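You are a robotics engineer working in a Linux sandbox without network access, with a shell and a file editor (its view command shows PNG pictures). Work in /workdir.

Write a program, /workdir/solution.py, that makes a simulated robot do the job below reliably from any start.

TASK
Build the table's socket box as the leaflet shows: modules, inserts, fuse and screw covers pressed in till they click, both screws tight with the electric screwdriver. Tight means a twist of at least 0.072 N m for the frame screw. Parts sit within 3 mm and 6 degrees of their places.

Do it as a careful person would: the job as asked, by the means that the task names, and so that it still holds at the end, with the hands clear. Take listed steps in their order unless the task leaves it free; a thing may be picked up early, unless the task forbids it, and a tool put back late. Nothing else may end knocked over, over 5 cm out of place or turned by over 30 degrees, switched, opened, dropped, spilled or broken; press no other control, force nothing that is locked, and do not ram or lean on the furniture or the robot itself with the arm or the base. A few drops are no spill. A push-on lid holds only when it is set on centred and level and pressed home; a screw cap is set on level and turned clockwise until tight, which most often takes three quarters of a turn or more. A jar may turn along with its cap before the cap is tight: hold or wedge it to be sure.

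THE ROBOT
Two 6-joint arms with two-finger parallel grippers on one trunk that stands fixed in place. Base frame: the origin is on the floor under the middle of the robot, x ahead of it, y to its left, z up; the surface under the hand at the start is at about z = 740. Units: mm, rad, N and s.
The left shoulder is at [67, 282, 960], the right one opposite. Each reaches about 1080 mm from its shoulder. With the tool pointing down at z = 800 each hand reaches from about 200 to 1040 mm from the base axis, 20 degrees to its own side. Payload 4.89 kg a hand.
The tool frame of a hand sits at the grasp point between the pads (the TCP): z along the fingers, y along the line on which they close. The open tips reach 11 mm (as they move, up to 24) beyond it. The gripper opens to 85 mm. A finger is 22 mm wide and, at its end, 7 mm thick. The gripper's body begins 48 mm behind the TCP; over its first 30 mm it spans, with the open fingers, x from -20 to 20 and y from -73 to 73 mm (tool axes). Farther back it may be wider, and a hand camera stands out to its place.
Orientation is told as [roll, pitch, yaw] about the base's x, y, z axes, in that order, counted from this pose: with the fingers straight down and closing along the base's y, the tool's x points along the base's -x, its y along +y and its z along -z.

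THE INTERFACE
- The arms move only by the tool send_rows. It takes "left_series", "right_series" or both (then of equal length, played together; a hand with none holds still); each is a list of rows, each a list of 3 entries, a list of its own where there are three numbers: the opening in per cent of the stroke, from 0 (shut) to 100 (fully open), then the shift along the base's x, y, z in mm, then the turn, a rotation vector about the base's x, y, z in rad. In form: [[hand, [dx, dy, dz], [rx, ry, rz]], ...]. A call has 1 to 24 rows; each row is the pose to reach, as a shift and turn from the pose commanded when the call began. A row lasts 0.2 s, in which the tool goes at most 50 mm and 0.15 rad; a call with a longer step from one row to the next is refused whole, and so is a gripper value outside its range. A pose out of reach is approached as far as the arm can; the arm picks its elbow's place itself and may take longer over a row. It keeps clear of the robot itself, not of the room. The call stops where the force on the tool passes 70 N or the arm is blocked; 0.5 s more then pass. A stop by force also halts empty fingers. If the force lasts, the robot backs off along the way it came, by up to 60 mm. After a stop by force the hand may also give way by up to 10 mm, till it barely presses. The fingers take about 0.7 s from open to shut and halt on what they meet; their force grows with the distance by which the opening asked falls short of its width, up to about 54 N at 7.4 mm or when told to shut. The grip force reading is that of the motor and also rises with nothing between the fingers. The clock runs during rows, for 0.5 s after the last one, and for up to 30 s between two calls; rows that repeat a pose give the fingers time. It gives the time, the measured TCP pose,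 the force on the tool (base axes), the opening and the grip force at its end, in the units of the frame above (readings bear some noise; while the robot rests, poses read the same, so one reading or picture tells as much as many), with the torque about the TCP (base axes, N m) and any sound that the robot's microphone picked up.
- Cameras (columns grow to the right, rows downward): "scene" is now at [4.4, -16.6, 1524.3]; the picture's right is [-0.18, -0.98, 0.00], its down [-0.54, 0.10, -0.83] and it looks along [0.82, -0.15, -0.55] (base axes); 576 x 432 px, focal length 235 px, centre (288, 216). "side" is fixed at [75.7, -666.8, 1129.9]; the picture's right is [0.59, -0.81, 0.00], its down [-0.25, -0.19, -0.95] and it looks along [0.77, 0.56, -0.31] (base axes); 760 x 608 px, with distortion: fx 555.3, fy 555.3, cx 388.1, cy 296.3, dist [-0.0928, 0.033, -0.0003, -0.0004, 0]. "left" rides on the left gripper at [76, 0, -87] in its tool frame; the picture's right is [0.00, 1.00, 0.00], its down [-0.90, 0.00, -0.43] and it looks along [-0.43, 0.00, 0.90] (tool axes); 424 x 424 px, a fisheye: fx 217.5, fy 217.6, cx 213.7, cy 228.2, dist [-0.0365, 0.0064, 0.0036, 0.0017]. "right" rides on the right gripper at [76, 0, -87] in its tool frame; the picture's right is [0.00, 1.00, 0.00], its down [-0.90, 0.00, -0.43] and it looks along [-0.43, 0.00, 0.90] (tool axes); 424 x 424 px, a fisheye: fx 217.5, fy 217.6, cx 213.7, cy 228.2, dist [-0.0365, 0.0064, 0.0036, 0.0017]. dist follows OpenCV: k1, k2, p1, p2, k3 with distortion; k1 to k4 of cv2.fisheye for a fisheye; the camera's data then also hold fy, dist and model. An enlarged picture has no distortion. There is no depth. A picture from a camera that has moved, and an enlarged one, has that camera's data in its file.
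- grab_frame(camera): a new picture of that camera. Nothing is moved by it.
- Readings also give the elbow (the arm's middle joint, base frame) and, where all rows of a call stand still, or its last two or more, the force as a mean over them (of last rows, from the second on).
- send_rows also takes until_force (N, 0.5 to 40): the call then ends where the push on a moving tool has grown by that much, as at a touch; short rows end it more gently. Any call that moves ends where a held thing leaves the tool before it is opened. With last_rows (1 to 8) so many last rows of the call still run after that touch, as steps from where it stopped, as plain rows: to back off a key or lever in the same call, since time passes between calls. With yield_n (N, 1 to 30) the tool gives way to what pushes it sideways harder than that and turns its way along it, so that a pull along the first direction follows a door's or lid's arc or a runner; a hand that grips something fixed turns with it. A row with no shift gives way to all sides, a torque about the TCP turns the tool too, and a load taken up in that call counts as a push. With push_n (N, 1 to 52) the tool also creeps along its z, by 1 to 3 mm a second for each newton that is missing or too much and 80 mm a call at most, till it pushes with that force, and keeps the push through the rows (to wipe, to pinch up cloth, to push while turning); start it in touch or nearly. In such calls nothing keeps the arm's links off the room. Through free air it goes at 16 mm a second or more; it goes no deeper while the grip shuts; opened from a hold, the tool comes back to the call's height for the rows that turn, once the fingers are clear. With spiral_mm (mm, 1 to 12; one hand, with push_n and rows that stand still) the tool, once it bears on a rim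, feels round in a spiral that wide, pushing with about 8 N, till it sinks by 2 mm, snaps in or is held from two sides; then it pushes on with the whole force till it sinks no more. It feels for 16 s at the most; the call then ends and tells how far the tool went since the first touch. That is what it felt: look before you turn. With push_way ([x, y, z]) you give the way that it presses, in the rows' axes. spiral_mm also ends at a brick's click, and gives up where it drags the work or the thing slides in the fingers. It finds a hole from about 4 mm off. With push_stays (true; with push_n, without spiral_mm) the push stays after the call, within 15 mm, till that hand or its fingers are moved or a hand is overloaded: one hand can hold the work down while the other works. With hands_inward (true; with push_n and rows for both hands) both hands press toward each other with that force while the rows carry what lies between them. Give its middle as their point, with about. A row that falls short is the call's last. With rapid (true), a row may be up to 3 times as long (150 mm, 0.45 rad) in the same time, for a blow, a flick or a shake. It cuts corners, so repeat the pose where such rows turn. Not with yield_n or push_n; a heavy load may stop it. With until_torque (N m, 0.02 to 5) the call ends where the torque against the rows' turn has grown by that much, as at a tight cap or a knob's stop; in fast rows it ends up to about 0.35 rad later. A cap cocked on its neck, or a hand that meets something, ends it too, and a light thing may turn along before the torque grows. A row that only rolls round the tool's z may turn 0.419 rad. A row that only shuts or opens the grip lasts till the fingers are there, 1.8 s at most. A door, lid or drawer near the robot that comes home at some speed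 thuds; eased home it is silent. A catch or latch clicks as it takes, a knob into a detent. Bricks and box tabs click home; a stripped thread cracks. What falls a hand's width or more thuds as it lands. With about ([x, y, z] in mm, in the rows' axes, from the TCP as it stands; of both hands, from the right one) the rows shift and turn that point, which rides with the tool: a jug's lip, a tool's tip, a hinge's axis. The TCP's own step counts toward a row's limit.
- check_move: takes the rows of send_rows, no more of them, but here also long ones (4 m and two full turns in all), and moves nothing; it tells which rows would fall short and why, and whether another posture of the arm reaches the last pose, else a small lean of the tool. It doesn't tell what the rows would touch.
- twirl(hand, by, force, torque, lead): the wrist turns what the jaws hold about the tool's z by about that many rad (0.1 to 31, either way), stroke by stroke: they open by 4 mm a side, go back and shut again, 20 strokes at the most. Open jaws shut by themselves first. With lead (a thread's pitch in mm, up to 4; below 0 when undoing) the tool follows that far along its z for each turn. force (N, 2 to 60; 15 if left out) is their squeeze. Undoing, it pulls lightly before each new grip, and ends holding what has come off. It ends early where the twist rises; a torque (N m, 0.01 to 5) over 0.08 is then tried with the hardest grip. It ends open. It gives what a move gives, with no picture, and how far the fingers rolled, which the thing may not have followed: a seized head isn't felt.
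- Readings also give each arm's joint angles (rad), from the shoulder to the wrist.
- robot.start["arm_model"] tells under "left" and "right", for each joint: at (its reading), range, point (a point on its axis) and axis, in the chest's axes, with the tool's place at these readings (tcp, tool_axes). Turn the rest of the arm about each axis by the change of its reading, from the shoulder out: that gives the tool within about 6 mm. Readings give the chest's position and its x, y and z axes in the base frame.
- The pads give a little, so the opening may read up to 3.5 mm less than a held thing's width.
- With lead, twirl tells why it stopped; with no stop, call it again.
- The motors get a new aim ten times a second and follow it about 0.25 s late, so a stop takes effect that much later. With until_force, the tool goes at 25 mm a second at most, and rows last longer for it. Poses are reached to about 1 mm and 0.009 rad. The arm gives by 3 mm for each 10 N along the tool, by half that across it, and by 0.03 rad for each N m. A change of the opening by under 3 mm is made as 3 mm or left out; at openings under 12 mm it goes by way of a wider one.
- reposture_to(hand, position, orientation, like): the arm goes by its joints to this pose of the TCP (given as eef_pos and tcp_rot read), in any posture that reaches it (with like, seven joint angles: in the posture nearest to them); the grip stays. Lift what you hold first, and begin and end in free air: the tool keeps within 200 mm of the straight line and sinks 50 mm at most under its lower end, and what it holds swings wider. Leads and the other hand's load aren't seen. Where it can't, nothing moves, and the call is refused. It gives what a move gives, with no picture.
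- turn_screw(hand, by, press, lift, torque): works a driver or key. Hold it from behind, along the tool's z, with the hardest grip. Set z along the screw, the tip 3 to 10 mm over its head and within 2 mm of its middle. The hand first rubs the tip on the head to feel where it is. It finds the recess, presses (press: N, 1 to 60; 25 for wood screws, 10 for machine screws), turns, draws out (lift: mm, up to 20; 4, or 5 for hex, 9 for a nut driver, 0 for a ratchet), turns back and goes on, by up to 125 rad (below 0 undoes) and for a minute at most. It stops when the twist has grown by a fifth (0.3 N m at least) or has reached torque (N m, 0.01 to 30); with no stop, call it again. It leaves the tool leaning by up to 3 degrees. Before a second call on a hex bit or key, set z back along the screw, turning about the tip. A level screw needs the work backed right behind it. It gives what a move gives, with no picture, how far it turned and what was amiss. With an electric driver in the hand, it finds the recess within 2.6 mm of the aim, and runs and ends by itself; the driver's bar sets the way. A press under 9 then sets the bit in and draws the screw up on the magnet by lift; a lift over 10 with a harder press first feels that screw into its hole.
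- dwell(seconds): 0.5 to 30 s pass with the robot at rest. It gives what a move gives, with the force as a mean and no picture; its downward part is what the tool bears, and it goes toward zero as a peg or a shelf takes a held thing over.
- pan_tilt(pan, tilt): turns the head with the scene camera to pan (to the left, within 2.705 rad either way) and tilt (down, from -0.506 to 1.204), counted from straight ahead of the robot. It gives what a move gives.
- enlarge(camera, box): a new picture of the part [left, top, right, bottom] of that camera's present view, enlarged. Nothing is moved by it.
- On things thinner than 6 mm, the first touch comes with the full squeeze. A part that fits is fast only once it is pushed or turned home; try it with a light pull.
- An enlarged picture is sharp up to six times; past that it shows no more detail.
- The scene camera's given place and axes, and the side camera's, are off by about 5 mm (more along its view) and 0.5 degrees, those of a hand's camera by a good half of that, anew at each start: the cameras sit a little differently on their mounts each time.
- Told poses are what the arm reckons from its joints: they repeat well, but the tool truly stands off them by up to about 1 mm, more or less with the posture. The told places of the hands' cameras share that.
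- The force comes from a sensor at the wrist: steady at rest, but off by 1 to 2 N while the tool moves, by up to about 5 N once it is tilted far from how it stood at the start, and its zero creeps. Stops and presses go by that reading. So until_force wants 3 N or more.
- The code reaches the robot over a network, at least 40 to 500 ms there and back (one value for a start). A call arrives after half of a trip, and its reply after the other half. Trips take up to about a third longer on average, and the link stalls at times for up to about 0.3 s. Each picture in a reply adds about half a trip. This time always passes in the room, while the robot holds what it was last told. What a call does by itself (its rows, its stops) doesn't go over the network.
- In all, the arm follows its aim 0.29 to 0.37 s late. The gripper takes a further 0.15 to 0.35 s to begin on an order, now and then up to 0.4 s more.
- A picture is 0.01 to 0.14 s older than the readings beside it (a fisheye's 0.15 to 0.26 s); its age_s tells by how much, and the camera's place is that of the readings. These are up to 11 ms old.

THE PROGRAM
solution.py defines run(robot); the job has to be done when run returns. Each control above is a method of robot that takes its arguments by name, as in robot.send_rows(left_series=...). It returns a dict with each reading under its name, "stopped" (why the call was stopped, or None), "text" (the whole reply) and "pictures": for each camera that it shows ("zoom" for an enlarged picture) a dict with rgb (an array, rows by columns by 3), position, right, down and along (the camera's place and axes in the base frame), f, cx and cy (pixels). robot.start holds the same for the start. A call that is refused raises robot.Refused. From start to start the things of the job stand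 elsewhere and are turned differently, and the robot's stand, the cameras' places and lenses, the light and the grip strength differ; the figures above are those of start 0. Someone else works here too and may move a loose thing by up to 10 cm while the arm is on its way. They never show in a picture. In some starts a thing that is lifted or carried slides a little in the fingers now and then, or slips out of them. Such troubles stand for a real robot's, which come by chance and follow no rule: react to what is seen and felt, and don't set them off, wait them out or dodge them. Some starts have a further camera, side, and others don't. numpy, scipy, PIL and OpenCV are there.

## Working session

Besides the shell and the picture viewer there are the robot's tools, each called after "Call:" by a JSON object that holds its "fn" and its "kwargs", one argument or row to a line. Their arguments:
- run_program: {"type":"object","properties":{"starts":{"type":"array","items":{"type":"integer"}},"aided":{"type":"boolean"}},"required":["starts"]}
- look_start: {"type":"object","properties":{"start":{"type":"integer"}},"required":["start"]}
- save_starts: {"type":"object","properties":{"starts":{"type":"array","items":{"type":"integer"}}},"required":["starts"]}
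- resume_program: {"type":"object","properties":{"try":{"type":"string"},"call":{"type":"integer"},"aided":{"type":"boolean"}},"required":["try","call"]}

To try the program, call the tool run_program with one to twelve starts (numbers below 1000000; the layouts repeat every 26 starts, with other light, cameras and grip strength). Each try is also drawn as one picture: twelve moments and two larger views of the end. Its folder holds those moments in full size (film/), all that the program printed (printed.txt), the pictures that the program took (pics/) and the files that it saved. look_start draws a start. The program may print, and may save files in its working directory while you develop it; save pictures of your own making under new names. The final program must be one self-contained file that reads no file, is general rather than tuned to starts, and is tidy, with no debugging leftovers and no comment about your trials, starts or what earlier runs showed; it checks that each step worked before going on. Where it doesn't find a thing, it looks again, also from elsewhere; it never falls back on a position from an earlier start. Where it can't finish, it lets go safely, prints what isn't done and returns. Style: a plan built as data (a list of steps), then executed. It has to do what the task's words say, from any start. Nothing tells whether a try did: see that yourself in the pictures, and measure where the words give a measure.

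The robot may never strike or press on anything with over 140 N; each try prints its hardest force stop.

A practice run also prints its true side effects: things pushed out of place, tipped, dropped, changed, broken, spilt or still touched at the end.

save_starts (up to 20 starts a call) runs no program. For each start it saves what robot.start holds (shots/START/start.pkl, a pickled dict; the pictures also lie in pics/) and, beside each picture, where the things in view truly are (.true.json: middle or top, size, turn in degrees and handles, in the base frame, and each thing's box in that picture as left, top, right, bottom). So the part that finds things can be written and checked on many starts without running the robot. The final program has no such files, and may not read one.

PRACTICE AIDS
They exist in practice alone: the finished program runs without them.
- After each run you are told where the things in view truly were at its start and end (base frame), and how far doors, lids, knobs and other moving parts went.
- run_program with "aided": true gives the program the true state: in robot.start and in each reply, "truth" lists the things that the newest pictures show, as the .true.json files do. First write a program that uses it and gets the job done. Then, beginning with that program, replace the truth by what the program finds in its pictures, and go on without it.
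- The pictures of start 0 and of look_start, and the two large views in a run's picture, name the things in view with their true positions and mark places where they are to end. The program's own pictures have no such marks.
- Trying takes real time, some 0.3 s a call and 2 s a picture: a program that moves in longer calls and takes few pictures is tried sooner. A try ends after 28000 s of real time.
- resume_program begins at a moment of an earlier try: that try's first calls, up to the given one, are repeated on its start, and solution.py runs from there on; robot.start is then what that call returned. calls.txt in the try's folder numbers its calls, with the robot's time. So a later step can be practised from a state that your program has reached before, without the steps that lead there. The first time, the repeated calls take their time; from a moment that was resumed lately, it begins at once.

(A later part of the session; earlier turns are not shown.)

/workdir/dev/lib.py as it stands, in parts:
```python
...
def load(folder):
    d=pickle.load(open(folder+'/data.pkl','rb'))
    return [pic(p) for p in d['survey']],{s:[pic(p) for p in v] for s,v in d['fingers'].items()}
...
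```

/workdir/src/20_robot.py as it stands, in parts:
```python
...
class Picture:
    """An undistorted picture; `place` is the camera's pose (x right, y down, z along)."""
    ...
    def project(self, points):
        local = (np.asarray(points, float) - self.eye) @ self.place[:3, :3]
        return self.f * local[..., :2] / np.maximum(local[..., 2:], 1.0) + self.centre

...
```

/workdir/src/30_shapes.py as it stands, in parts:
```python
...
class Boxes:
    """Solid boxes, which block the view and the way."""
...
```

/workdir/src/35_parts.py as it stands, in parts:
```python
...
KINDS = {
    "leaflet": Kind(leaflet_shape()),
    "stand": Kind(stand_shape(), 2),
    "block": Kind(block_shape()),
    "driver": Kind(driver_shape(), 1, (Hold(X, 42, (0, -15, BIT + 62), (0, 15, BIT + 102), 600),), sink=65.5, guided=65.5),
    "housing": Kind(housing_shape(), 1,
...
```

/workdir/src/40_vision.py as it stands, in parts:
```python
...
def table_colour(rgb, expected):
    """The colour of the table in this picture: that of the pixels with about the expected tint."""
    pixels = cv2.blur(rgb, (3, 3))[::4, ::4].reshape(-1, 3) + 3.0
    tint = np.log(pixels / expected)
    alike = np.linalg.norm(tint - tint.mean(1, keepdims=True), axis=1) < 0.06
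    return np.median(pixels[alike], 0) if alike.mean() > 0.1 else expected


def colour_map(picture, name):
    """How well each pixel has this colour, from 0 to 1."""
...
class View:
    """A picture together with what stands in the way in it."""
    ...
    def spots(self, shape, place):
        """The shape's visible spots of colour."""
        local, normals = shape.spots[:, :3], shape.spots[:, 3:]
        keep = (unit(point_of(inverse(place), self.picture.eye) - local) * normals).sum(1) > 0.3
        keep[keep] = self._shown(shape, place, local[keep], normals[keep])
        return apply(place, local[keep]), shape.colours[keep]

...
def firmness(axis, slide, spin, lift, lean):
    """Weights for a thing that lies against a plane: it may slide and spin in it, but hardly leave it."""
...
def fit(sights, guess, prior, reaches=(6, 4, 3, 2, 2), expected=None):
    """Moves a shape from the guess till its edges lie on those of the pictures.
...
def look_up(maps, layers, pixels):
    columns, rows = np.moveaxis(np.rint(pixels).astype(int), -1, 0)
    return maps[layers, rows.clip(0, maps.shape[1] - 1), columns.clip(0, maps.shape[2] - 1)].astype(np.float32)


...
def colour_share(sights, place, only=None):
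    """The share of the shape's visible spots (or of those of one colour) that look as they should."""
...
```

Call:
{"fn": "run_program", "kwargs": {
  "starts": [0,1,3,4,5,6,7,8,9,11,12,13],
  "aided": true
}}

```text
start 0: the program ran to its end; ended at 866 s after 419 calls; force stops 0; side effects: tbox data is still touched; picture: runs/051_start0/film.png
truly, at the start (base frame, mm): socket box housing middle [987.0, -77.0, 760.0], turned -95.0 degrees; power inlet middle [835.0, -59.0, 753.0], turned -32.0 degrees; cable grommet middle [756.0, -573.0, 753.0], turned 95.0 degrees; trim frame middle [739.0, -15.0, 745.0], turned 94.0 degrees; switch module middle [884.0, 390.0, 763.0], turned 163.0 degrees; mains module middle [977.0, 240.0, 762.0], turned -78.0 degrees; mains module middle [743.0, 226.0, 762.0], turned 15.0 degrees; charger module middle [861.0, 144.0, 762.0], turned -120.0 degrees; grey jack carrier middle [883.0, 301.0, 762.0], turned 140.0 degrees; beige jack carrier middle [831.0, 57.0, 762.0], turned -72.0 degrees; blue network insert middle [721.0, -269.0, 747.0], turned 81.0 degrees; yellow network insert middle [763.0, -361.0, 747.0], turned 108.0 degrees; purple video insert middle [852.0, -436.0, 747.0], turned -57.0 degrees; green audio insert middle [732.0, -472.0, 747.0], turned -11.0 degrees; fuse carrier middle [738.0, -308.0, 746.0], turned -164.0 degrees; frame screw middle [933.0, -551.0, 743.0], turned 106.0 degrees
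truly, at the end (base frame, mm): socket box housing middle [831.0, -88.0, 760.0], turned -84.0 degrees; power inlet middle [812.0, 84.0, 767.0], turned 96.0 degrees; cable grommet middle [849.0, -261.0, 767.0], turned -84.0 degrees; trim frame middle [739.0, -15.0, 745.0], turned 94.0 degrees; switch module middle [817.0, 33.0, 771.0], turned -84.0 degrees; mains module middle [828.0, -64.0, 770.0], turned -84.0 degrees; mains module middle [823.0, -15.0, 770.0], turned -84.0 degrees; charger module middle [833.0, -113.0, 770.0], turned -84.0 degrees; grey jack carrier middle [461.0, 450.0, 1016.0], turned -180.0 degrees; beige jack carrier middle [830.0, 232.0, 762.0], turned -60.0 degrees; blue network insert middle [815.0, 327.0, 753.0], turned -10.0 degrees; yellow network insert middle [763.0, -361.0, 747.0], turned 108.0 degrees; purple video insert middle [852.0, -436.0, 747.0], turned -57.0 degrees; green audio insert middle [732.0, -472.0, 747.0], turned -11.0 degrees; fuse carrier middle [738.0, -308.0, 746.0], turned -164.0 degrees; frame screw middle [933.0, -551.0, 743.0], turned 106.0 degrees
fit in the inlet: the inlet is not where it was
fit carrier the grey carrier: the left arm did not get through (stopped in row 4 (left hand): the force on the tool changed by as much as was asked; the commanded pose now lies on the row's line, as far along as the tool got)
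fit carrier the grey carrier: the left arm did not get through (stopped in row 3 (left hand): the force on the tool changed by as much as was asked; the commanded pose now lies on the row's line, as far along as the tool got)
fit carrier the grey carrier: the left arm did not get through (stopped in row 3 (left hand): the force on the tool changed by as much as was asked; the commanded pose now lies on the row's line, as far along as the tool got)
fit carrier the grey carrier: the left arm did not get through (stopped in row 3 (left hand): the force on the tool changed by as much as was asked; the commanded pose now lies on the row's line, as far along as the tool got)
FAILED at 7 fit carrier the grey carrier

start 1: the program ran to its end; ended at 1848 s after 896 calls; force stops 0; side effects: none; picture: runs/051_start1/film.png
truly, at the start (base frame, mm): socket box housing middle [838.0, 114.0, 760.0], turned -73.0 degrees; power inlet middle [759.0, -202.0, 753.0], turned 50.0 degrees; cable grommet middle [769.0, -131.0, 753.0], turned 24.0 degrees; trim frame middle [709.0, 85.0, 745.0], turned -90.0 degrees; switch module middle [763.0, 510.0, 763.0], turned 108.0 degrees; mains module middle [659.0, 315.0, 762.0], turned 109.0 degrees; mains module middle [671.0, 445.0, 762.0], turned -25.0 degrees; charger module middle [996.0, 367.0, 762.0], turned -53.0 degrees; grey jack carrier middle [862.0, 379.0, 762.0], turned -30.0 degrees; beige jack carrier middle [767.0, 409.0, 762.0], turned 137.0 degrees; blue network insert middle [973.0, 6.0, 747.0], turned 124.0 degrees; yellow network insert middle [749.0, -269.0, 747.0], turned -126.0 degrees; purple video insert middle [723.0, -143.0, 747.0], turned -74.0 degrees; green audio insert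 middle [647.0, 62.0, 747.0], turned 107.0 degrees; fuse carrier middle [806.0, -379.0, 746.0], turned 56.0 degrees; frame screw middle [849.0, -93.0, 744.0], turned -140.0 degrees
truly, at the end (base frame, mm): socket box housing middle [839.0, 114.0, 760.0], turned -73.0 degrees; power inlet middle [790.0, 280.0, 767.0], turned 106.0 degrees; cable grommet middle [888.0, -52.0, 767.0], turned -73.0 degrees; trim frame middle [839.0, 114.0, 785.0], turned -74.0 degrees; switch module middle [804.0, 231.0, 771.0], turned -74.0 degrees; mains module middle [832.0, 137.0, 770.0], turned 106.0 degrees; mains module middle [818.0, 184.0, 770.0], turned -73.0 degrees; charger module middle [846.0, 90.0, 770.0], turned -73.0 degrees; grey jack carrier middle [860.0, 43.0, 770.0], turned -73.0 degrees; beige jack carrier middle [874.0, -3.0, 770.0], turned -74.0 degrees; blue network insert middle [857.0, 54.0, 782.0], turned 108.0 degrees; yellow network insert middle [863.0, 33.0, 782.0], turned -76.0 degrees; purple video insert middle [871.0, 7.0, 782.0], turned -73.0 degrees; green audio insert middle [877.0, -14.0, 782.0], turned -74.0 degrees; fuse carrier middle [807.0, 221.0, 784.0], turned -149.0 degrees; frame screw middle [795.0, 263.0, 785.0], turned 44.0 degrees
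fit in the yellow insert: the yellow insert is not where it was
fit in the green insert: the right arm finds no free way
ALL DONE

start 3: the program ran to its end; ended at 2141 s after 989 calls; force stops 0; side effects: none; picture: runs/051_start3/film.png
truly, at the start (base frame, mm): socket box housing middle [865.0, 67.0, 760.0], turned 86.0 degrees; power inlet middle [690.0, -316.0, 753.0], turned 99.0 degrees; cable grommet middle [985.0, 26.0, 753.0], turned 126.0 degrees; trim frame middle [715.0, 81.0, 745.0], turned -88.0 degrees; switch module middle [811.0, 404.0, 763.0], turned -111.0 degrees; mains module middle [670.0, 369.0, 762.0], turned 57.0 degrees; mains module middle [774.0, 576.0, 762.0], turned 11.0 degrees; charger module middle [826.0, 322.0, 762.0], turned 136.0 degrees; grey jack carrier middle [953.0, 323.0, 762.0], turned 33.0 degrees; beige jack carrier middle [1043.0, 446.0, 762.0], turned -47.0 degrees; blue network insert middle [929.0, -354.0, 747.0], turned 39.0 degrees; yellow network insert middle [933.0, -297.0, 747.0], turned 155.0 degrees; purple video insert middle [732.0, -137.0, 747.0], turned 151.0 degrees; green audio insert middle [787.0, -41.0, 747.0], turned 177.0 degrees; fuse carrier middle [652.0, -88.0, 746.0], turned -141.0 degrees; frame screw middle [957.0, -16.0, 744.0], turned -31.0 degrees
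truly, at the end (base frame, mm): socket box housing middle [865.0, 67.0, 760.0], turned 86.0 degrees; power inlet middle [852.0, -106.0, 767.0], turned -94.0 degrees; cable grommet middle [878.0, 240.0, 767.0], turned 86.0 degrees; trim frame middle [865.0, 67.0, 785.0], turned -94.0 degrees; switch module middle [855.0, -55.0, 771.0], turned 86.0 degrees; mains module middle [859.0, -6.0, 770.0], turned 86.0 degrees; mains module middle [863.0, 43.0, 770.0], turned -94.0 degrees; charger module middle [867.0, 91.0, 770.0], turned 86.0 degrees; grey jack carrier middle [870.0, 140.0, 770.0], turned 86.0 degrees; beige jack carrier middle [874.0, 189.0, 770.0], turned 86.0 degrees; blue network insert middle [869.0, 130.0, 782.0], turned 88.0 degrees; yellow network insert middle [871.0, 151.0, 782.0], turned 85.0 degrees; purple video insert middle [873.0, 179.0, 782.0], turned 86.0 degrees; green audio insert middle [875.0, 200.0, 782.0], turned 87.0 degrees; fuse carrier middle [856.0, -44.0, 784.0], turned 160.0 degrees; frame screw middle [853.0, -88.0, 785.0], turned 79.0 degrees
fit in the yellow insert: the fingers missed the yellow insert
ALL DONE

start 4: the program ran to its end; ended at 2363 s after 1069 calls; force stops 0; side effects: none; picture: runs/051_start4/film.png
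truly, at the start (base frame, mm): socket box housing middle [831.0, -35.0, 760.0], turned -89.0 degrees; power inlet middle [713.0, -422.0, 753.0], turned 106.0 degrees; cable grommet middle [1006.0, -28.0, 753.0], turned -12.0 degrees; trim frame middle [702.0, 71.0, 745.0], turned -82.0 degrees; switch module middle [950.0, 147.0, 763.0], turned -178.0 degrees; mains module middle [775.0, 350.0, 762.0], turned 153.0 degrees; mains module middle [906.0, 387.0, 762.0], turned -160.0 degrees; charger module middle [986.0, 373.0, 762.0], turned -88.0 degrees; grey jack carrier middle [857.0, 206.0, 762.0], turned 28.0 degrees; beige jack carrier middle [969.0, 241.0, 762.0], turned -8.0 degrees; blue network insert middle [734.0, -493.0, 747.0], turned 10.0 degrees; yellow network insert middle [664.0, -450.0, 747.0], turned 174.0 degrees; purple video insert middle [888.0, -422.0, 747.0], turned 175.0 degrees; green audio insert middle [767.0, -425.0, 747.0], turned -169.0 degrees; fuse carrier middle [652.0, -293.0, 746.0], turned 151.0 degrees; frame screw middle [897.0, -124.0, 744.0], turned 178.0 degrees
truly, at the end (base frame, mm): socket box housing middle [831.0, -35.0, 760.0], turned -89.0 degrees; power inlet middle [827.0, 139.0, 767.0], turned 91.0 degrees; cable grommet middle [834.0, -208.0, 767.0], turned -89.0 degrees; trim frame middle [831.0, -35.0, 785.0], turned -89.0 degrees; switch module middle [828.0, 88.0, 771.0], turned -89.0 degrees; mains module middle [829.0, 39.0, 770.0], turned 91.0 degrees; mains module middle [830.0, -10.0, 770.0], turned 91.0 degrees; charger module middle [831.0, -59.0, 770.0], turned -89.0 degrees; grey jack carrier middle [833.0, -108.0, 770.0], turned -89.0 degrees; beige jack carrier middle [834.0, -157.0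, 770.0], turned -89.0 degrees; blue network insert middle [832.0, -98.0, 782.0], turned 91.0 degrees; yellow network insert middle [833.0, -119.0, 782.0], turned -89.0 degrees; purple video insert middle [833.0, -147.0, 782.0], turned -88.0 degrees; green audio insert middle [834.0, -168.0, 782.0], turned -88.0 degrees; fuse carrier middle [828.0, 77.0, 784.0], turned -149.0 degrees; frame screw middle [828.0, 120.0, 789.0], turned 172.0 degrees
fit in the inlet: the inlet is not where it was
fit carrier the grey carrier: the right arm did not get through (stopped in row 8 (right hand): the held thing left the tool; the commanded pose is now the measured one)
tighten the screw 1: the driver and the housing don't show together
tighten the screw 1: the driver and the housing don't show together
tighten the screw 1: the driver and the housing don't show together
tighten the screw 1: the driver and the housing don't show together
FAILED at 17 tighten the screw 1

start 5: the program ran to its end; ended at 2552 s after 1279 calls; force stops 0; side effects: none; picture: runs/051_start5/film.png
truly, at the start (base frame, mm): socket box housing middle [811.0, -48.0, 760.0], turned -96.0 degrees; power inlet middle [736.0, -331.0, 753.0], turned 111.0 degrees; cable grommet middle [926.0, -140.0, 753.0], turned -71.0 degrees; trim frame middle [701.0, -32.0, 745.0], turned -88.0 degrees; switch module middle [910.0, 160.0, 763.0], turned 161.0 degrees; mains module middle [932.0, 29.0, 762.0], turned 122.0 degrees; mains module middle [808.0, 285.0, 762.0], turned -163.0 degrees; charger module middle [749.0, 421.0, 762.0], turned 76.0 degrees; grey jack carrier middle [707.0, 285.0, 762.0], turned 101.0 degrees; beige jack carrier middle [982.0, 314.0, 762.0], turned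 -47.0 degrees; blue network insert middle [888.0, -188.0, 747.0], turned 123.0 degrees; yellow network insert middle [707.0, -276.0, 747.0], turned -119.0 degrees; purple video insert middle [659.0, -292.0, 747.0], turned 28.0 degrees; green audio insert middle [774.0, -560.0, 747.0], turned 161.0 degrees; fuse carrier middle [757.0, -512.0, 746.0], turned -59.0 degrees; frame screw middle [691.0, -440.0, 744.0], turned 167.0 degrees
truly, at the end (base frame, mm): socket box housing middle [808.0, -46.0, 760.0], turned -95.0 degrees; power inlet middle [823.0, 126.0, 767.0], turned 85.0 degrees; cable grommet middle [793.0, -219.0, 767.0], turned -95.0 degrees; trim frame middle [808.0, -47.0, 785.0], turned -95.0 degrees; switch module middle [818.0, 75.0, 772.0], turned -95.0 degrees; mains module middle [810.0, -22.0, 770.0], turned 85.0 degrees; mains module middle [814.0, 27.0, 770.0], turned 85.0 degrees; charger module middle [806.0, -71.0, 770.0], turned 85.0 degrees; grey jack carrier middle [802.0, -120.0, 770.0], turned -95.0 degrees; beige jack carrier middle [798.0, -169.0, 770.0], turned -95.0 degrees; blue network insert middle [803.0, -109.0, 782.0], turned 85.0 degrees; yellow network insert middle [801.0, -130.0, 782.0], turned -95.0 degrees; purple video insert middle [799.0, -158.0, 782.0], turned 85.0 degrees; green audio insert middle [797.0, -179.0, 782.0], turned -96.0 degrees; fuse carrier middle [817.0, 64.0, 784.0], turned -154.0 degrees; frame screw middle [821.0, 108.0, 785.0], turned 20.0 degrees
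fit in the inlet: the inlet is not where it was
fit carrier the beige carrier: the left arm did not get through (stopped in row 14 (left hand): the held thing left the tool; the commanded pose is now the measured one)
fit in the green insert: the right arm did not get through (stopped in row 8 (right hand): the held thing left the tool; the commanded pose is now the measured one)
fit in the frame: the frame does not go in
put in the screw 2: the right arm did not get through (stopped in row 7 (right hand): the held thing left the tool; the commanded pose is now the measured one)
ALL DONE

start 6: the program ran to its end; ended at 1972 s after 975 calls; force stops 0; side effects: none; picture: runs/051_start6/film.png
truly, at the start (base frame, mm): socket box housing middle [796.0, 59.0, 760.0], turned -94.0 degrees; power inlet middle [922.0, -59.0, 753.0], turned 177.0 degrees; cable grommet middle [709.0, -197.0, 753.0], turned -30.0 degrees; trim frame middle [710.0, 50.0, 745.0], turned -90.0 degrees; switch module middle [854.0, 348.0, 763.0], turned -163.0 degrees; mains module middle [669.0, 453.0, 762.0], turned 22.0 degrees; mains module middle [919.0, 504.0, 762.0], turned -17.0 degrees; charger module middle [888.0, 236.0, 762.0], turned 167.0 degrees; grey jack carrier middle [756.0, 309.0, 762.0], turned 27.0 degrees; beige jack carrier middle [751.0, 417.0, 762.0], turned -163.0 degrees; blue network insert middle [657.0, -360.0, 747.0], turned 164.0 degrees; yellow network insert middle [653.0, 29.0, 747.0], turned 171.0 degrees; purple video insert middle [746.0, -362.0, 747.0], turned 128.0 degrees; green audio insert middle [909.0, -5.0, 747.0], turned -148.0 degrees; fuse carrier middle [729.0, -267.0, 746.0], turned 6.0 degrees; frame screw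 middle [655.0, -110.0, 744.0], turned -58.0 degrees
truly, at the end (base frame, mm): socket box housing middle [796.0, 59.0, 760.0], turned -94.0 degrees; power inlet middle [807.0, 232.0, 767.0], turned 86.0 degrees; cable grommet middle [786.0, -114.0, 767.0], turned -94.0 degrees; trim frame middle [796.0, 59.0, 785.0], turned -94.0 degrees; switch module middle [804.0, 182.0, 772.0], turned -93.0 degrees; mains module middle [801.0, 133.0, 770.0], turned -94.0 degrees; mains module middle [798.0, 84.0, 770.0], turned -93.0 degrees; charger module middle [795.0, 35.0, 770.0], turned 87.0 degrees; grey jack carrier middle [792.0, -14.0, 770.0], turned -93.0 degrees; beige jack carrier middle [789.0, -63.0, 770.0], turned -94.0 degrees; blue network insert middle [792.0, -4.0, 782.0], turned 87.0 degrees; yellow network insert middle [791.0, -25.0, 782.0], turned -92.0 degrees; purple video insert middle [790.0, -53.0, 782.0], turned -94.0 degrees; green audio insert middle [788.0, -73.0, 782.0], turned -96.0 degrees; fuse carrier middle [803.0, 171.0, 784.0], turned -158.0 degrees; frame screw middle [806.0, 214.0, 785.0], turned -102.0 degrees
fit in the grommet: the right arm did not get through (stopped in row 9 (right hand): the held thing left the tool; the commanded pose is now the measured one)
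fit in the charger: the left arm did not get through (stopped in row 4 (left hand): the held thing left the tool; the commanded pose is now the measured one)
put in the screw 1: the left arm did not get through (stopped in row 18 (left hand): the held thing left the tool; the commanded pose is now the measured one)
ALL DONE

start 7: the program ran to its end; ended at 1166 s after 499 calls; force stops 0; side effects: none; picture: runs/051_start7/film.png
truly, at the start (base frame, mm): socket box housing middle [797.0, -79.0, 760.0], turned -88.0 degrees; power inlet middle [697.0, -376.0, 753.0], turned 156.0 degrees; cable grommet middle [914.0, -336.0, 753.0], turned -57.0 degrees; trim frame middle [684.0, -103.0, 745.0], turned 95.0 degrees; switch module middle [905.0, 184.0, 763.0], turned 35.0 degrees; mains module middle [800.0, 305.0, 762.0], turned 14.0 degrees; mains module middle [923.0, 326.0, 762.0], turned 16.0 degrees; charger module middle [935.0, 97.0, 762.0], turned -63.0 degrees; grey jack carrier middle [725.0, 309.0, 762.0], turned -108.0 degrees; beige jack carrier middle [698.0, 152.0, 762.0], turned -161.0 degrees; blue network insert middle [861.0, -565.0, 747.0], turned 145.0 degrees; yellow network insert middle [877.0, -414.0, 747.0], turned 51.0 degrees; purple video insert middle [718.0, -522.0, 747.0], turned 17.0 degrees; green audio insert middle [918.0, -202.0, 747.0], turned 69.0 degrees; fuse carrier middle [769.0, -463.0, 746.0], turned 77.0 degrees; frame screw middle [896.0, -139.0, 744.0], turned -15.0 degrees
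truly, at the end (base frame, mm): socket box housing middle [797.0, -79.0, 760.0], turned -88.0 degrees; power inlet middle [791.0, 94.0, 767.0], turned 92.0 degrees; cable grommet middle [802.0, -253.0, 767.0], turned -88.0 degrees; trim frame middle [684.0, -103.0, 745.0], turned 95.0 degrees; switch module middle [793.0, 43.0, 771.0], turned -88.0 degrees; mains module middle [796.0, -55.0, 770.0], turned -88.0 degrees; mains module middle [794.0, -6.0, 770.0], turned -88.0 degrees; charger module middle [798.0, -104.0, 770.0], turned -88.0 degrees; grey jack carrier middle [799.0, -153.0, 770.0], turned -88.0 degrees; beige jack carrier middle [801.0, -201.0, 770.0], turned -88.0 degrees; blue network insert middle [734.0, 424.0, 753.0], turned -169.0 degrees; yellow network insert middle [877.0, -414.0, 747.0], turned 51.0 degrees; purple video insert middle [655.0, 104.0, 753.0], turned -102.0 degrees; green audio insert middle [918.0, -202.0, 747.0], turned 69.0 degrees; fuse carrier middle [793.0, 32.0, 783.0], turned -73.0 degrees; frame screw middle [896.0, -139.0, 744.0], turned -15.0 degrees
fit in the blue insert: the blue insert is not where it was
fit in the blue insert: the blue insert is not where it was
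fit in the blue insert: the blue insert is not where it was
fit in the blue insert: the blue insert is not where it was
FAILED at 10 fit in the blue insert

start 8: the program ran to its end; ended at 2039 s after 944 calls; force stops 0; side effects: none; picture: runs/051_start8/film.png
truly, at the start (base frame, mm): socket box housing middle [782.0, 17.0, 760.0], turned 78.0 degrees; power inlet middle [735.0, -316.0, 753.0], turned 14.0 degrees; cable grommet middle [910.0, -397.0, 753.0], turned -100.0 degrees; trim frame middle [655.0, 40.0, 745.0], turned -85.0 degrees; switch module middle [852.0, 258.0, 763.0], turned -145.0 degrees; mains module middle [693.0, 500.0, 762.0], turned 21.0 degrees; mains module middle [870.0, 498.0, 762.0], turned 80.0 degrees; charger module middle [799.0, 396.0, 762.0], turned 11.0 degrees; grey jack carrier middle [925.0, 311.0, 762.0], turned -89.0 degrees; beige jack carrier middle [748.0, 273.0, 762.0], turned -45.0 degrees; blue network insert middle [886.0, -103.0, 747.0], turned -162.0 degrees; yellow network insert middle [760.0, -422.0, 747.0], turned 97.0 degrees; purple video insert middle [674.0, -425.0, 747.0], turned -173.0 degrees; green audio insert middle [769.0, -265.0, 747.0], turned 12.0 degrees; fuse carrier middle [977.0, -184.0, 746.0], turned -165.0 degrees; screw cover middle [758.0, -218.0, 745.0], turned -6.0 degrees
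truly, at the end (base frame, mm): socket box housing middle [782.0, 17.0, 760.0], turned 78.0 degrees; power inlet middle [745.0, -153.0, 767.0], turned -102.0 degrees; trim frame middle [782.0, 16.0, 785.0], turned -102.0 degrees; switch module middle [756.0, -103.0, 771.0], turned 78.0 degrees; mains module middle [767.0, -55.0, 770.0], turned -102.0 degrees; mains module middle [777.0, -7.0, 770.0], turned -102.0 degrees; charger module middle [787.0, 41.0, 770.0], turned -102.0 degrees; grey jack carrier middle [798.0, 88.0, 770.0], turned 78.0 degrees; beige jack carrier middle [808.0, 136.0, 770.0], turned 78.0 degrees; blue network insert middle [796.0, 78.0, 782.0], turned 78.0 degrees; yellow network insert middle [800.0, 99.0, 782.0], turned -101.0 degrees; purple video insert middle [806.0, 126.0, 782.0], turned -102.0 degrees; green audio insert middle [810.0, 147.0, 782.0], turned -103.0 degrees; fuse carrier middle [758.0, -92.0, 784.0], turned 128.0 degrees; screw cover middle [815.0, 168.0, 797.0], turned -63.0 degrees; frame screw middle [749.0, -135.0, 785.0], turned 91.0 degrees
fit in the inlet: the inlet is not where it was
fit carrier the grey carrier: the left arm did not get through (stopped in row 7 (left hand): the held thing left the tool; the commanded pose is now the measured one)
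ALL DONE

start 9: the program ran to its end; ended at 298 s after 162 calls; force stops 0; side effects: none; picture: runs/051_start9/film.png
truly, at the start (base frame, mm): socket box housing middle [830.0, 100.0, 760.0], turned -90.0 degrees; power inlet middle [900.0, -25.0, 753.0], turned 106.0 degrees; cable grommet middle [683.0, -248.0, 753.0], turned -3.0 degrees; trim frame middle [710.0, 100.0, 745.0], turned -90.0 degrees; switch module middle [766.0, 374.0, 763.0], turned 75.0 degrees; mains module middle [945.0, 163.0, 762.0], turned 178.0 degrees; mains module middle [1033.0, 467.0, 762.0], turned 101.0 degrees; charger module middle [931.0, 34.0, 762.0], turned 171.0 degrees; grey jack carrier middle [672.0, 426.0, 762.0], turned 96.0 degrees; beige jack carrier middle [665.0, 342.0, 762.0], turned -14.0 degrees; blue network insert middle [691.0, -322.0, 747.0], turned -101.0 degrees; yellow network insert middle [754.0, -224.0, 747.0], turned -178.0 degrees; purple video insert middle [680.0, -127.0, 747.0], turned 170.0 degrees; green audio insert middle [875.0, -320.0, 747.0], turned 24.0 degrees; fuse carrier middle [643.0, -174.0, 746.0], turned -149.0 degrees; frame screw middle [624.0, -226.0, 743.0], turned 157.0 degrees
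truly, at the end (base frame, mm): socket box housing middle [830.0, 100.0, 760.0], turned -90.0 degrees; power inlet middle [712.0, 346.0, 748.0], turned 8.0 degrees; cable grommet middle [683.0, -248.0, 753.0], turned -3.0 degrees; trim frame middle [710.0, 100.0, 745.0], turned -90.0 degrees; switch module middle [766.0, 377.0, 763.0], turned 76.0 degrees; mains module middle [945.0, 163.0, 762.0], turned 178.0 degrees; mains module middle [1033.0, 467.0, 762.0], turned 101.0 degrees; charger module middle [931.0, 34.0, 762.0], turned 171.0 degrees; grey jack carrier middle [672.0, 426.0, 762.0], turned 96.0 degrees; beige jack carrier middle [665.0, 342.0, 762.0], turned -14.0 degrees; blue network insert middle [691.0, -322.0, 747.0], turned -101.0 degrees; yellow network insert middle [754.0, -224.0, 747.0], turned -178.0 degrees; purple video insert middle [680.0, -127.0, 747.0], turned 170.0 degrees; green audio insert middle [875.0, -320.0, 747.0], turned 24.0 degrees; fuse carrier middle [643.0, -174.0, 746.0], turned -149.0 degrees; frame screw middle [624.0, -226.0, 743.0], turned 157.0 degrees
fit in the inlet: the left arm did not get through (stopped in row 13 (left hand): the held thing left the tool; the commanded pose is now the measured one)
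fit in the inlet: the left arm finds no free way
fit in the inlet: the left arm finds no free way
fit in the inlet: the left arm finds no free way
FAILED at 1 fit in the inlet

start 11: the program ran to its end; ended at 1291 s after 634 calls; force stops 0; side effects: none; picture: runs/051_start11/film.png
truly, at the start (base frame, mm): socket box housing middle [831.0, 51.0, 760.0], turned -92.0 degrees; power inlet middle [995.0, -2.0, 753.0], turned -53.0 degrees; cable grommet middle [662.0, -221.0, 753.0], turned 67.0 degrees; trim frame middle [675.0, 171.0, 745.0], turned 89.0 degrees; switch module middle [965.0, 292.0, 763.0], turned 137.0 degrees; mains module middle [834.0, 276.0, 762.0], turned 95.0 degrees; mains module middle [998.0, 188.0, 762.0], turned 70.0 degrees; charger module middle [927.0, 488.0, 762.0], turned -50.0 degrees; grey jack carrier middle [739.0, 447.0, 762.0], turned -51.0 degrees; beige jack carrier middle [851.0, 367.0, 762.0], turned -85.0 degrees; blue network insert middle [822.0, -369.0, 747.0], turned 34.0 degrees; yellow network insert middle [922.0, -121.0, 747.0], turned -80.0 degrees; purple video insert middle [772.0, -269.0, 747.0], turned 21.0 degrees; green audio insert middle [722.0, -71.0, 747.0], turned -39.0 degrees; fuse carrier middle [744.0, -329.0, 746.0], turned -92.0 degrees; frame screw middle [627.0, -117.0, 744.0], turned -164.0 degrees
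truly, at the end (base frame, mm): socket box housing middle [831.0, 51.0, 760.0], turned -92.0 degrees; power inlet middle [838.0, 224.0, 767.0], turned 88.0 degrees; cable grommet middle [825.0, -122.0, 767.0], turned -93.0 degrees; trim frame middle [675.0, 171.0, 745.0], turned 89.0 degrees; switch module middle [836.0, 173.0, 772.0], turned -92.0 degrees; mains module middle [832.0, 76.0, 770.0], turned 88.0 degrees; mains module middle [834.0, 125.0, 770.0], turned 88.0 degrees; charger module middle [830.0, 27.0, 770.0], turned -92.0 degrees; grey jack carrier middle [829.0, -22.0, 770.0], turned -92.0 degrees; beige jack carrier middle [827.0, -71.0, 770.0], turned -92.0 degrees; blue network insert middle [829.0, -12.0, 782.0], turned 88.0 degrees; yellow network insert middle [828.0, -33.0, 782.0], turned 88.0 degrees; purple video insert middle [894.0, 280.0, 753.0], turned 6.0 degrees; green audio insert middle [722.0, -71.0, 747.0], turned -39.0 degrees; fuse carrier middle [835.0, 162.0, 784.0], turned -152.0 degrees; frame screw middle [627.0, -117.0, 744.0], turned -164.0 degrees
fit in the purple insert: the purple insert is not where it was
fit in the purple insert: the purple insert is not where it was
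fit in the purple insert: the purple insert is not where it was
fit in the purple insert: the purple insert is not where it was
FAILED at 12 fit in the purple insert

start 12: the program ran to its end; ended at 1599 s after 629 calls; force stops 0; side effects: none; picture: runs/051_start12/film.png
truly, at the start (base frame, mm): socket box housing middle [838.0, 79.0, 760.0], turned -88.0 degrees; power inlet middle [647.0, -462.0, 753.0], turned -84.0 degrees; cable grommet middle [997.0, -358.0, 753.0], turned -169.0 degrees; trim frame middle [696.0, 136.0, 745.0], turned -92.0 degrees; switch module middle [742.0, 421.0, 763.0], turned -146.0 degrees; mains module middle [819.0, 404.0, 762.0], turned -94.0 degrees; mains module middle [952.0, 439.0, 762.0], turned 69.0 degrees; charger module middle [938.0, 98.0, 762.0], turned -132.0 degrees; grey jack carrier middle [651.0, 433.0, 762.0], turned 149.0 degrees; beige jack carrier middle [898.0, 322.0, 762.0], turned 93.0 degrees; blue network insert middle [899.0, -320.0, 747.0], turned -1.0 degrees; yellow network insert middle [735.0, -219.0, 747.0], turned -68.0 degrees; purple video insert middle [753.0, -142.0, 747.0], turned 173.0 degrees; green audio insert middle [734.0, -347.0, 747.0], turned -5.0 degrees; fuse carrier middle [664.0, -327.0, 746.0], turned -91.0 degrees; frame screw middle [775.0, 19.0, 744.0], turned -126.0 degrees
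truly, at the end (base frame, mm): socket box housing middle [838.0, 79.0, 760.0], turned -88.0 degrees; power inlet middle [831.0, 252.0, 767.0], turned 92.0 degrees; cable grommet middle [845.0, -94.0, 767.0], turned -88.0 degrees; trim frame middle [696.0, 136.0, 745.0], turned -92.0 degrees; switch module middle [833.0, 201.0, 771.0], turned -178.0 degrees; mains module middle [837.0, 103.0, 770.0], turned 92.0 degrees; mains module middle [835.0, 152.0, 770.0], turned -88.0 degrees; charger module middle [839.0, 54.0, 770.0], turned -88.0 degrees; grey jack carrier middle [841.0, 6.0, 770.0], turned -88.0 degrees; beige jack carrier middle [843.0, -43.0, 770.0], turned -88.0 degrees; blue network insert middle [718.0, 375.0, 753.0], turned -2.0 degrees; yellow network insert middle [735.0, -219.0, 747.0], turned -68.0 degrees; purple video insert middle [814.0, 327.0, 753.0], turned -177.0 degrees; green audio insert middle [734.0, -347.0, 747.0], turned -5.0 degrees; fuse carrier middle [765.0, 121.0, 746.0], turned -158.0 degrees; frame screw middle [775.0, 19.0, 744.0], turned -126.0 degrees
fit in the switch: the left arm did not get through (stopped in row 9 (left hand): the held thing left the tool; the commanded pose is now the measured one)
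fit in the fuse: the fuse does not go in
fit in the fuse: the right arm did not get through (stopped in row 20 (right hand): the held thing left the tool; the commanded pose is now the measured one)
fit in the fuse: the fuse does not go in
fit in the fuse: the fuse does not go in
FAILED at 9 fit in the fuse

start 13: the program ran to its end; ended at 2174 s after 952 calls; force stops 0; side effects: none; picture: runs/051_start13/film.png
truly, at the start (base frame, mm): socket box housing middle [836.0, 3.0, 760.0], turned -92.0 degrees; power inlet middle [655.0, -305.0, 753.0], turned 28.0 degrees; cable grommet middle [738.0, -291.0, 753.0], turned -125.0 degrees; trim frame middle [673.0, -5.0, 745.0], turned -86.0 degrees; switch module middle [671.0, 236.0, 763.0], turned -155.0 degrees; mains module middle [928.0, 268.0, 762.0], turned -30.0 degrees; mains module middle [1036.0, 366.0, 762.0], turned -56.0 degrees; charger module middle [867.0, 349.0, 762.0], turned -109.0 degrees; grey jack carrier middle [756.0, 373.0, 762.0], turned 19.0 degrees; beige jack carrier middle [925.0, 88.0, 762.0], turned -35.0 degrees; blue network insert middle [881.0, -321.0, 747.0], turned 97.0 degrees; yellow network insert middle [973.0, -351.0, 747.0], turned -51.0 degrees; purple video insert middle [943.0, -180.0, 747.0], turned 96.0 degrees; green audio insert middle [741.0, -232.0, 747.0], turned -52.0 degrees; fuse carrier middle [956.0, -30.0, 746.0], turned 4.0 degrees; frame screw middle [945.0, 20.0, 744.0], turned 123.0 degrees
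truly, at the end (base frame, mm): socket box housing middle [836.0, 3.0, 760.0], turned -92.0 degrees; power inlet middle [842.0, 177.0, 767.0], turned 89.0 degrees; cable grommet middle [831.0, -170.0, 767.0], turned -92.0 degrees; trim frame middle [836.0, 4.0, 785.0], turned -92.0 degrees; switch module middle [840.0, 126.0, 771.0], turned -92.0 degrees; mains module middle [839.0, 77.0, 770.0], turned -92.0 degrees; mains module middle [837.0, 28.0, 770.0], turned -92.0 degrees; charger module middle [835.0, -21.0, 770.0], turned 88.0 degrees; grey jack carrier middle [834.0, -70.0, 770.0], turned -92.0 degrees; beige jack carrier middle [832.0, -119.0, 770.0], turned -92.0 degrees; blue network insert middle [834.0, -60.0, 782.0], turned -92.0 degrees; yellow network insert middle [833.0, -81.0, 782.0], turned -92.0 degrees; purple video insert middle [833.0, -109.0, 782.0], turned -93.0 degrees; green audio insert middle [832.0, -130.0, 782.0], turned -93.0 degrees; fuse carrier middle [840.0, 115.0, 784.0], turned -146.0 degrees; frame screw middle [841.0, 158.0, 785.0], turned 115.0 degrees
ALL DONE
```

```bash
cd /workdir; f(){ grep -v '^      ' runs/051_start$1/trace.txt | grep -v 'take: \|line up' | tail -$2 | cut -c1-170; }; echo == 0; f 0 22; echo == 7; f 7 22; echo == 11; f 11 16
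```

```text
== 0
  press right lean 0: first 19.1, at 40 N -1.2 [-9. -2. 38.] heard: snap
ck 319 7 fit carrier the grey carrier
  #46 inspect grey carrier 0.83 lead 5.0 [ 0.4  0.9 -0. ] true-est [-0.1 -1.3  0. ] tilt 0/0
  #47 inspect blue insert 0.70 lead 1.9 [ 1.4  0.8 -0.4] true-est [-0.8 -0.7 -0.1] tilt 90/90
blue insert: r w17 -30>60 c2.8 via [ 686. -104.] z1
  #48 confirm blue insert 0.91 [-0.8 -1.9 -0.6]
  #49 held 0.70 [-0.2 -0.1  0.4] 0.2 true-est [ 0.6 -0.8 -0.7] tilt 0/0
  set down True 0.8
  #50 inspect blue insert 0.80 lead 3.1 [-0.1  0.1 -0.2] true-est [ 0.6 -1.1  0.2] tilt 0/1
blue insert: l w15 0>0 c0.1
  #51 confirm blue insert 0.76 [ 1.  -0.  -1.1]
  #52 held 0.65 [ 0. -0. -0.] 0.0 true-est [-0.3 -1.2  1.6] tilt 1/0
  #53 confirm grey carrier 0.78 [-0.1 -0.9 -0.3]
  in: touched False sunk 16.0 of 15.3 force [ 1. -0. -0.] 
  #54 confirm grey carrier 0.72 [-0.7 -0.7 -0.5]
  nip left w17 stands 4.30 face 0.2
  #55 held 0.85 [-0.   0.1  0. ] -0.0 true-est [ 0.2 -0.1  0.2] tilt 0/0
  set down True -0.4
  #56 inspect grey carrier 0.84 lead 5.0 [-1.4  0.7 -1.1] true-est [ 1.  -1.5  1.1] tilt 0/0
grey carrier: l w45 0>0 c1.6 via [718. -88.] z1
  #57 confirm grey carrier 0.80 [ 0.9 -0.2  0. ]
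ck 419 end
== 7
  #52 inspect fuse 0.88 lead 4.9 [ 1.4  0.4 -0.6] true-est [-0.4  0.7  0.6] tilt 90/90
fuse: r w12 -30>60 c2.8
  #53 confirm fuse 0.90 [ 0.1 -0.  -0.6]
  #54 held 0.72 [-0.3 -0.2 -0.2] 0.0 true-est [ 1.1 -0.7 -0.2] tilt 2/0
  #55 confirm housing 0.87 [-0.8  1.   0.1]
  base 0.76 [ 0.1 -0.1 -0. ]
  in: touched True sunk 7.0 of 9.2 force [-1.  1.  0.] 
  press right lean 0: first 13.5, at 30 N -1.6 [-4. -3. 21.] heard: snap
ck 382 10 fit in the blue insert
  #56 inspect blue insert 0.87 lead 5.0 [-0.1  0.1  0.5] true-est [ 0.4 -0.1 -0.5] tilt 0/1
blue insert: l w15 15>15 c0.4
  #57 confirm blue insert 0.41 [ 1.3 -4.8 -0. ]
  #58 inspect blue insert 0.88 lead 5.0 [-0.7 -0.1  0.1] true-est [ 0.7 -0.1 -0.1] tilt 0/1
blue insert: l w15 15>15 c0.4
  #59 confirm blue insert 0.35 [ 0.4 -3.6 -0.2]
  #60 inspect blue insert 0.89 lead 5.0 [-0.3 -0.1  0.3] true-est [ 0.6 -0.1 -0.3] tilt 0/1
blue insert: l w15 15>15 c0.4
  #61 confirm blue insert 0.34 [ 0.4 -3.8 -0.1]
  #62 inspect blue insert 0.88 lead 5.0 [-0.3  0.1  0.7] true-est [ 0.6 -0.1 -0.7] tilt 0/1
blue insert: l w15 15>15 c0.4
  #63 confirm blue insert 0.44 [ 1.5 -4.7 -0. ]
ck 499 end
== 11
  in: touched False sunk 8.9 of 9.6 force [ 1.  2. -2.] 
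  press left lean 15: first 0.6, at 30 N -1.4 [-7.  2. 30.] heard: snap
ck 517 12 fit in the purple insert
  #87 inspect purple insert 0.75 lead 5.0 [ 0.5 -0.5 -0.3] true-est [-0.7  0.4  0.3] tilt 0/1
purple insert: l w15 15>15 c0.4
  #88 confirm purple insert 0.44 [-0.5  2.3 -0.5]
  #89 inspect purple insert 0.79 lead 5.0 [ 0.   0.3 -0.5] true-est [-0.1 -0.1  0.5] tilt 0/1
purple insert: l w15 15>15 c0.4
  #90 confirm purple insert 0.42 [1.7 0.6 0.1]
  #91 inspect purple insert 0.78 lead 4.5 [-0.2  0.4 -0.3] true-est [ 0.1 -0.3  0.3] tilt 0/1
purple insert: l w15 15>15 c0.4
  #92 confirm purple insert 0.39 [ 0.5  2.1 -0.2]
  #93 inspect purple insert 0.78 lead 4.9 [-0.4  0.3 -0.3] true-est [-0.  -0.1  0.3] tilt 0/1
purple insert: l w15 15>15 c0.4
  #94 confirm purple insert 0.44 [ 0.3  2.  -0.5]
ck 634 end
```

```bash
cd /workdir; cat dev/d.py; python3 - <<'EOF'
import cv2,numpy as np
ims=[cv2.imread(f'/workdir/runs/051_start{s}/d{n:03d}.jpg') for s,n in ((7,56),(7,57),(11,87),(11,88),(0,56),(0,57))]
ims=[cv2.resize(i,(420,420)) for i in ims]
cv2.imwrite('/workdir/pics/m.png',np.vstack([np.hstack(ims[:3]),np.hstack(ims[3:])]))
EOF
grep -n -A14 '#57 confirm' runs/051_start0/trace.txt | cut -c1-200
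```

```text
import sys,glob,cv2,numpy as np,os
run=sorted(glob.glob('/workdir/runs/*'),key=os.path.getmtime)[-1] if sys.argv[1]=='-' else glob.glob(f'/workdir/runs/{sys.argv[1]}*')[-1]
fs=sorted(glob.glob(run+'/d*.jpg')); ids=[]
for a in sys.argv[2].split(','):
    ids+=list(range(int(a.split(':')[0]),int(a.split(':')[1])+1)) if ':' in a else [int(a)]
ims=[cv2.imread(fs[i]) for i in ids if i<len(fs)]; size=int(sys.argv[3]) if len(sys.argv)>3 else 400; cols=min(len(ims),1600//size)
M=np.zeros(((len(ims)+cols-1)//cols*size,cols*size,3),'u1')
for k,im in enumerate(ims): M[k//cols*size:(k//cols+1)*size,k%cols*size:(k%cols+1)*size]=cv2.resize(im,(size,size),interpolation=cv2.INTER_AREA)
cv2.imwrite('/workdir/pics/m.png',M)
432:  #57 confirm grey carrier 0.80 [ 0.9 -0.2  0. ]
433-      l n2 d[ 1.  -0.2  0.1] at [881.9 301.2 812.2] err [ 0.02 -0.09 -0.11] [ 2. -0.  2.] F[ 0. -0.  0.] w53.6   
434-      l n15 d[  0.    0.  -19.5] at [881.6 301.3 792.4] err [-0.29  0.03 -0.39] [ 1. -0.  2.] F[1. 0. 0.] w53.6 {'until_force': 4}  
435-  take: touched None floor 31.9 force [1. 0. 0.]
436-      l n1 d[0. 0. 0.] at [881.6 301.3 792.6] err [-0.24  0.02 -0.13] [ 3. -2. -2.] F[ 1. -0.  0.] w45.3   
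437-  take: width 45.3 force [ 1. -0.  0.] seat [-0.2  0.1 -0.2]
438-      l n3 d[ 0.  0. 10.] at [881.7 301.1 802.8] err [-0.1  -0.18  0.09] [ 1.  0. -1.] F[ 1.  0. -1.] w45.3   
439-      l n18 d[-161.5 -374.2   45. ] at [720.  -73.3 847.7] err [-0.28 -0.32 -0.02] [-3.  4. -4.] F[ 1. -0. -1.] w44.9   
440-      l n4 d[ -2.2 -15.  -45. ] at [718.1 -88.4 807.7] err [ 0.1  -0.4   4.94] [ 1. -3.  0.] F[ 1. -0.  0.] w44.9 {'until_force': 9} stopped in row 4 (left hand): the force on the tool changed by 
441-      r n2 d[0. 0. 0.] at [ 459.7 -449.1 1049.6] err [-0.18  0.85 -0.3 ] [ 1. -0. -4.] F[ 1. -0.  1.] w24.8   
442-      l n1 d[0. 0. 0.] at [718.1 -88.5 807.8] err [ 0.  -0.1  0.1] [ 2. -0.  0.] F[ 1. -1. -0.] w44.9   
443-      l n4 d[ 0.  0. 30.] at [718.  -88.1 837.6] err [-0.1   0.35 -0.15] [ 1. -0.  0.] F[ 1. -1. -1.] w44.9   
444-      l n1 d[ -0.    0.2 -19.4] at [718.2 -88.4 817.8] err [ 0.17 -0.25 -0.49] [ 2. -2.  0.] F[ 1. -0. -1.] w44.9   
445-      l n3 d[ -0.1   0.2 -15.4] at [718.3 -88.6 807.8] err [ 0.3  -0.6   5.04] [ 2. -4. -2.] F[ 1. -1. -0.] w44.9 {'until_force': 9} stopped in row 3 (left hand): the force on the tool changed by 
446-      r n2 d[0. 0. 0.] at [ 459.7 -449.1 1049.6] err [-0.15  0.71 -0.25] [ 1. -0. -3.] F[1. 0. 2.] w24.8   
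```

View /workdir/pics/m.png

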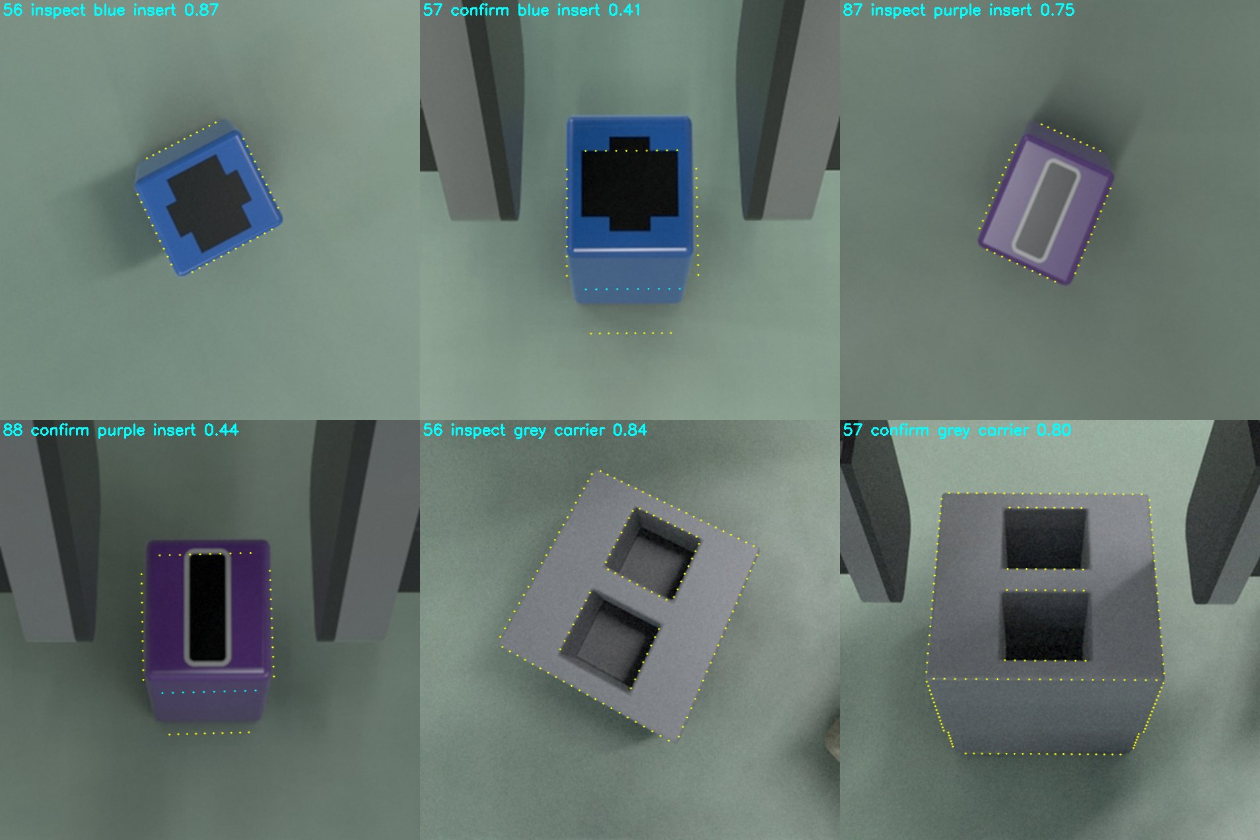

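```bash
cd /workdir; sed -n 1,25p dev/t34.py; cat > dev/t40.py <<'EOF'
exec(open('/workdir/dev/lib.py').read())
def rp(run,n):
    d=pickle.load(open(f'/workdir/runs/{run}/d{n:03d}.pkl','rb'))
    p=Picture(**d['picture']); v=View(p); v.blockers=Boxes(*d['blockers'])
    return d,v
if __name__=='__main__':
  for run,n,k in (('051_start7',57,'blue insert'),('051_start11',88,'purple insert')):
    d,v=rp(run,n); sh=KINDS[k].shape; g=d['guess']
    pl,su=fit([(v,sh)],g,firmness(Z,3,0.3,0.3,0.005))
    print('fit',su,(pl-g)[:3,3],colour_share([(v,sh)],pl),colour_share([(v,sh)],d['place']))
    for p in (pl,d['place']):
        pts,names=v.spots(sh,p); print(len(pts),look_up(colour_map(v.picture,names[0])[None],0,v.picture.project(pts)).round(1))
        px=v.picture.project(pts); print(look_up(np.moveaxis(v.picture.cache['tint'],2,0),0,px)[::4],look_up(np.moveaxis(v.picture.cache['tint'],2,0),1,px)[::4],look_up(v.picture.cache['light'][None],0,px)[::4])
    print(v.picture.table, table_colour(v.picture.rgb,v.picture.table))
EOF
python3 dev/t40.py
```

```text
exec(open('/workdir/dev/lib.py').read())
import re
def rp(run,n):
    d=pickle.load(open(f'runs/{run}/d{n:03d}.pkl','rb'))
    v=View(Picture(**d['picture'])); v.blockers=Boxes(*d['blockers']); s=Shape(1); s.edges,s.spots,s.colours,s.boxes=d['edges'].astype(float),d['spots'].astype(float),d['colours'],Boxes(*d['boxes'])
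    return v,s,d['guess'],d['place'],d['label']
if __name__=='__main__':
    ims=[]
    for run,n in [('047_start2',45),('047_start3',36),('047_start3',63),('047_start3',108),('047_start11',28),('047_start11',86),('047_start10',65),('047_start10',44)]:
        v,s,g,p,l=rp(run,n)
        im=draw(v,s,g,k=2,col=(255,0,0),gamma=0.75); im=draw(v,s,p,im,k=2)
        c=np.int32(v.picture.project(g[:3,3])*2); r=200
        im=cv2.copyMakeBorder(im,r,r,r,r,0)[c[1]:c[1]+2*r,c[0]:c[0]+2*r]
        ims.append(im)
    sheet(ims,4,rot=True)
fit 0.6459933487439895 [ 0.02 -0.87  0.03] 0.0 0.4518771701388889
4 [0. 0. 0. 0.]
[-1.11] [0.73] [-0.64]
4 [0. 0. 1. 1.]
[-0.89] [0.69] [-0.63]
[112. 135. 119.] [ 98. 120. 106.]
fit 0.5603181069461953 [-0.18  0.78  0.  ] 0.0 0.4444444444444444
4 [0. 0. 0. 0.]
[0.64] [1.05] [-0.71]
4 [0. 0. 1. 1.]
[0.66] [1.07] [-0.72]
[81. 96. 86.] [65. 77. 69.]
```

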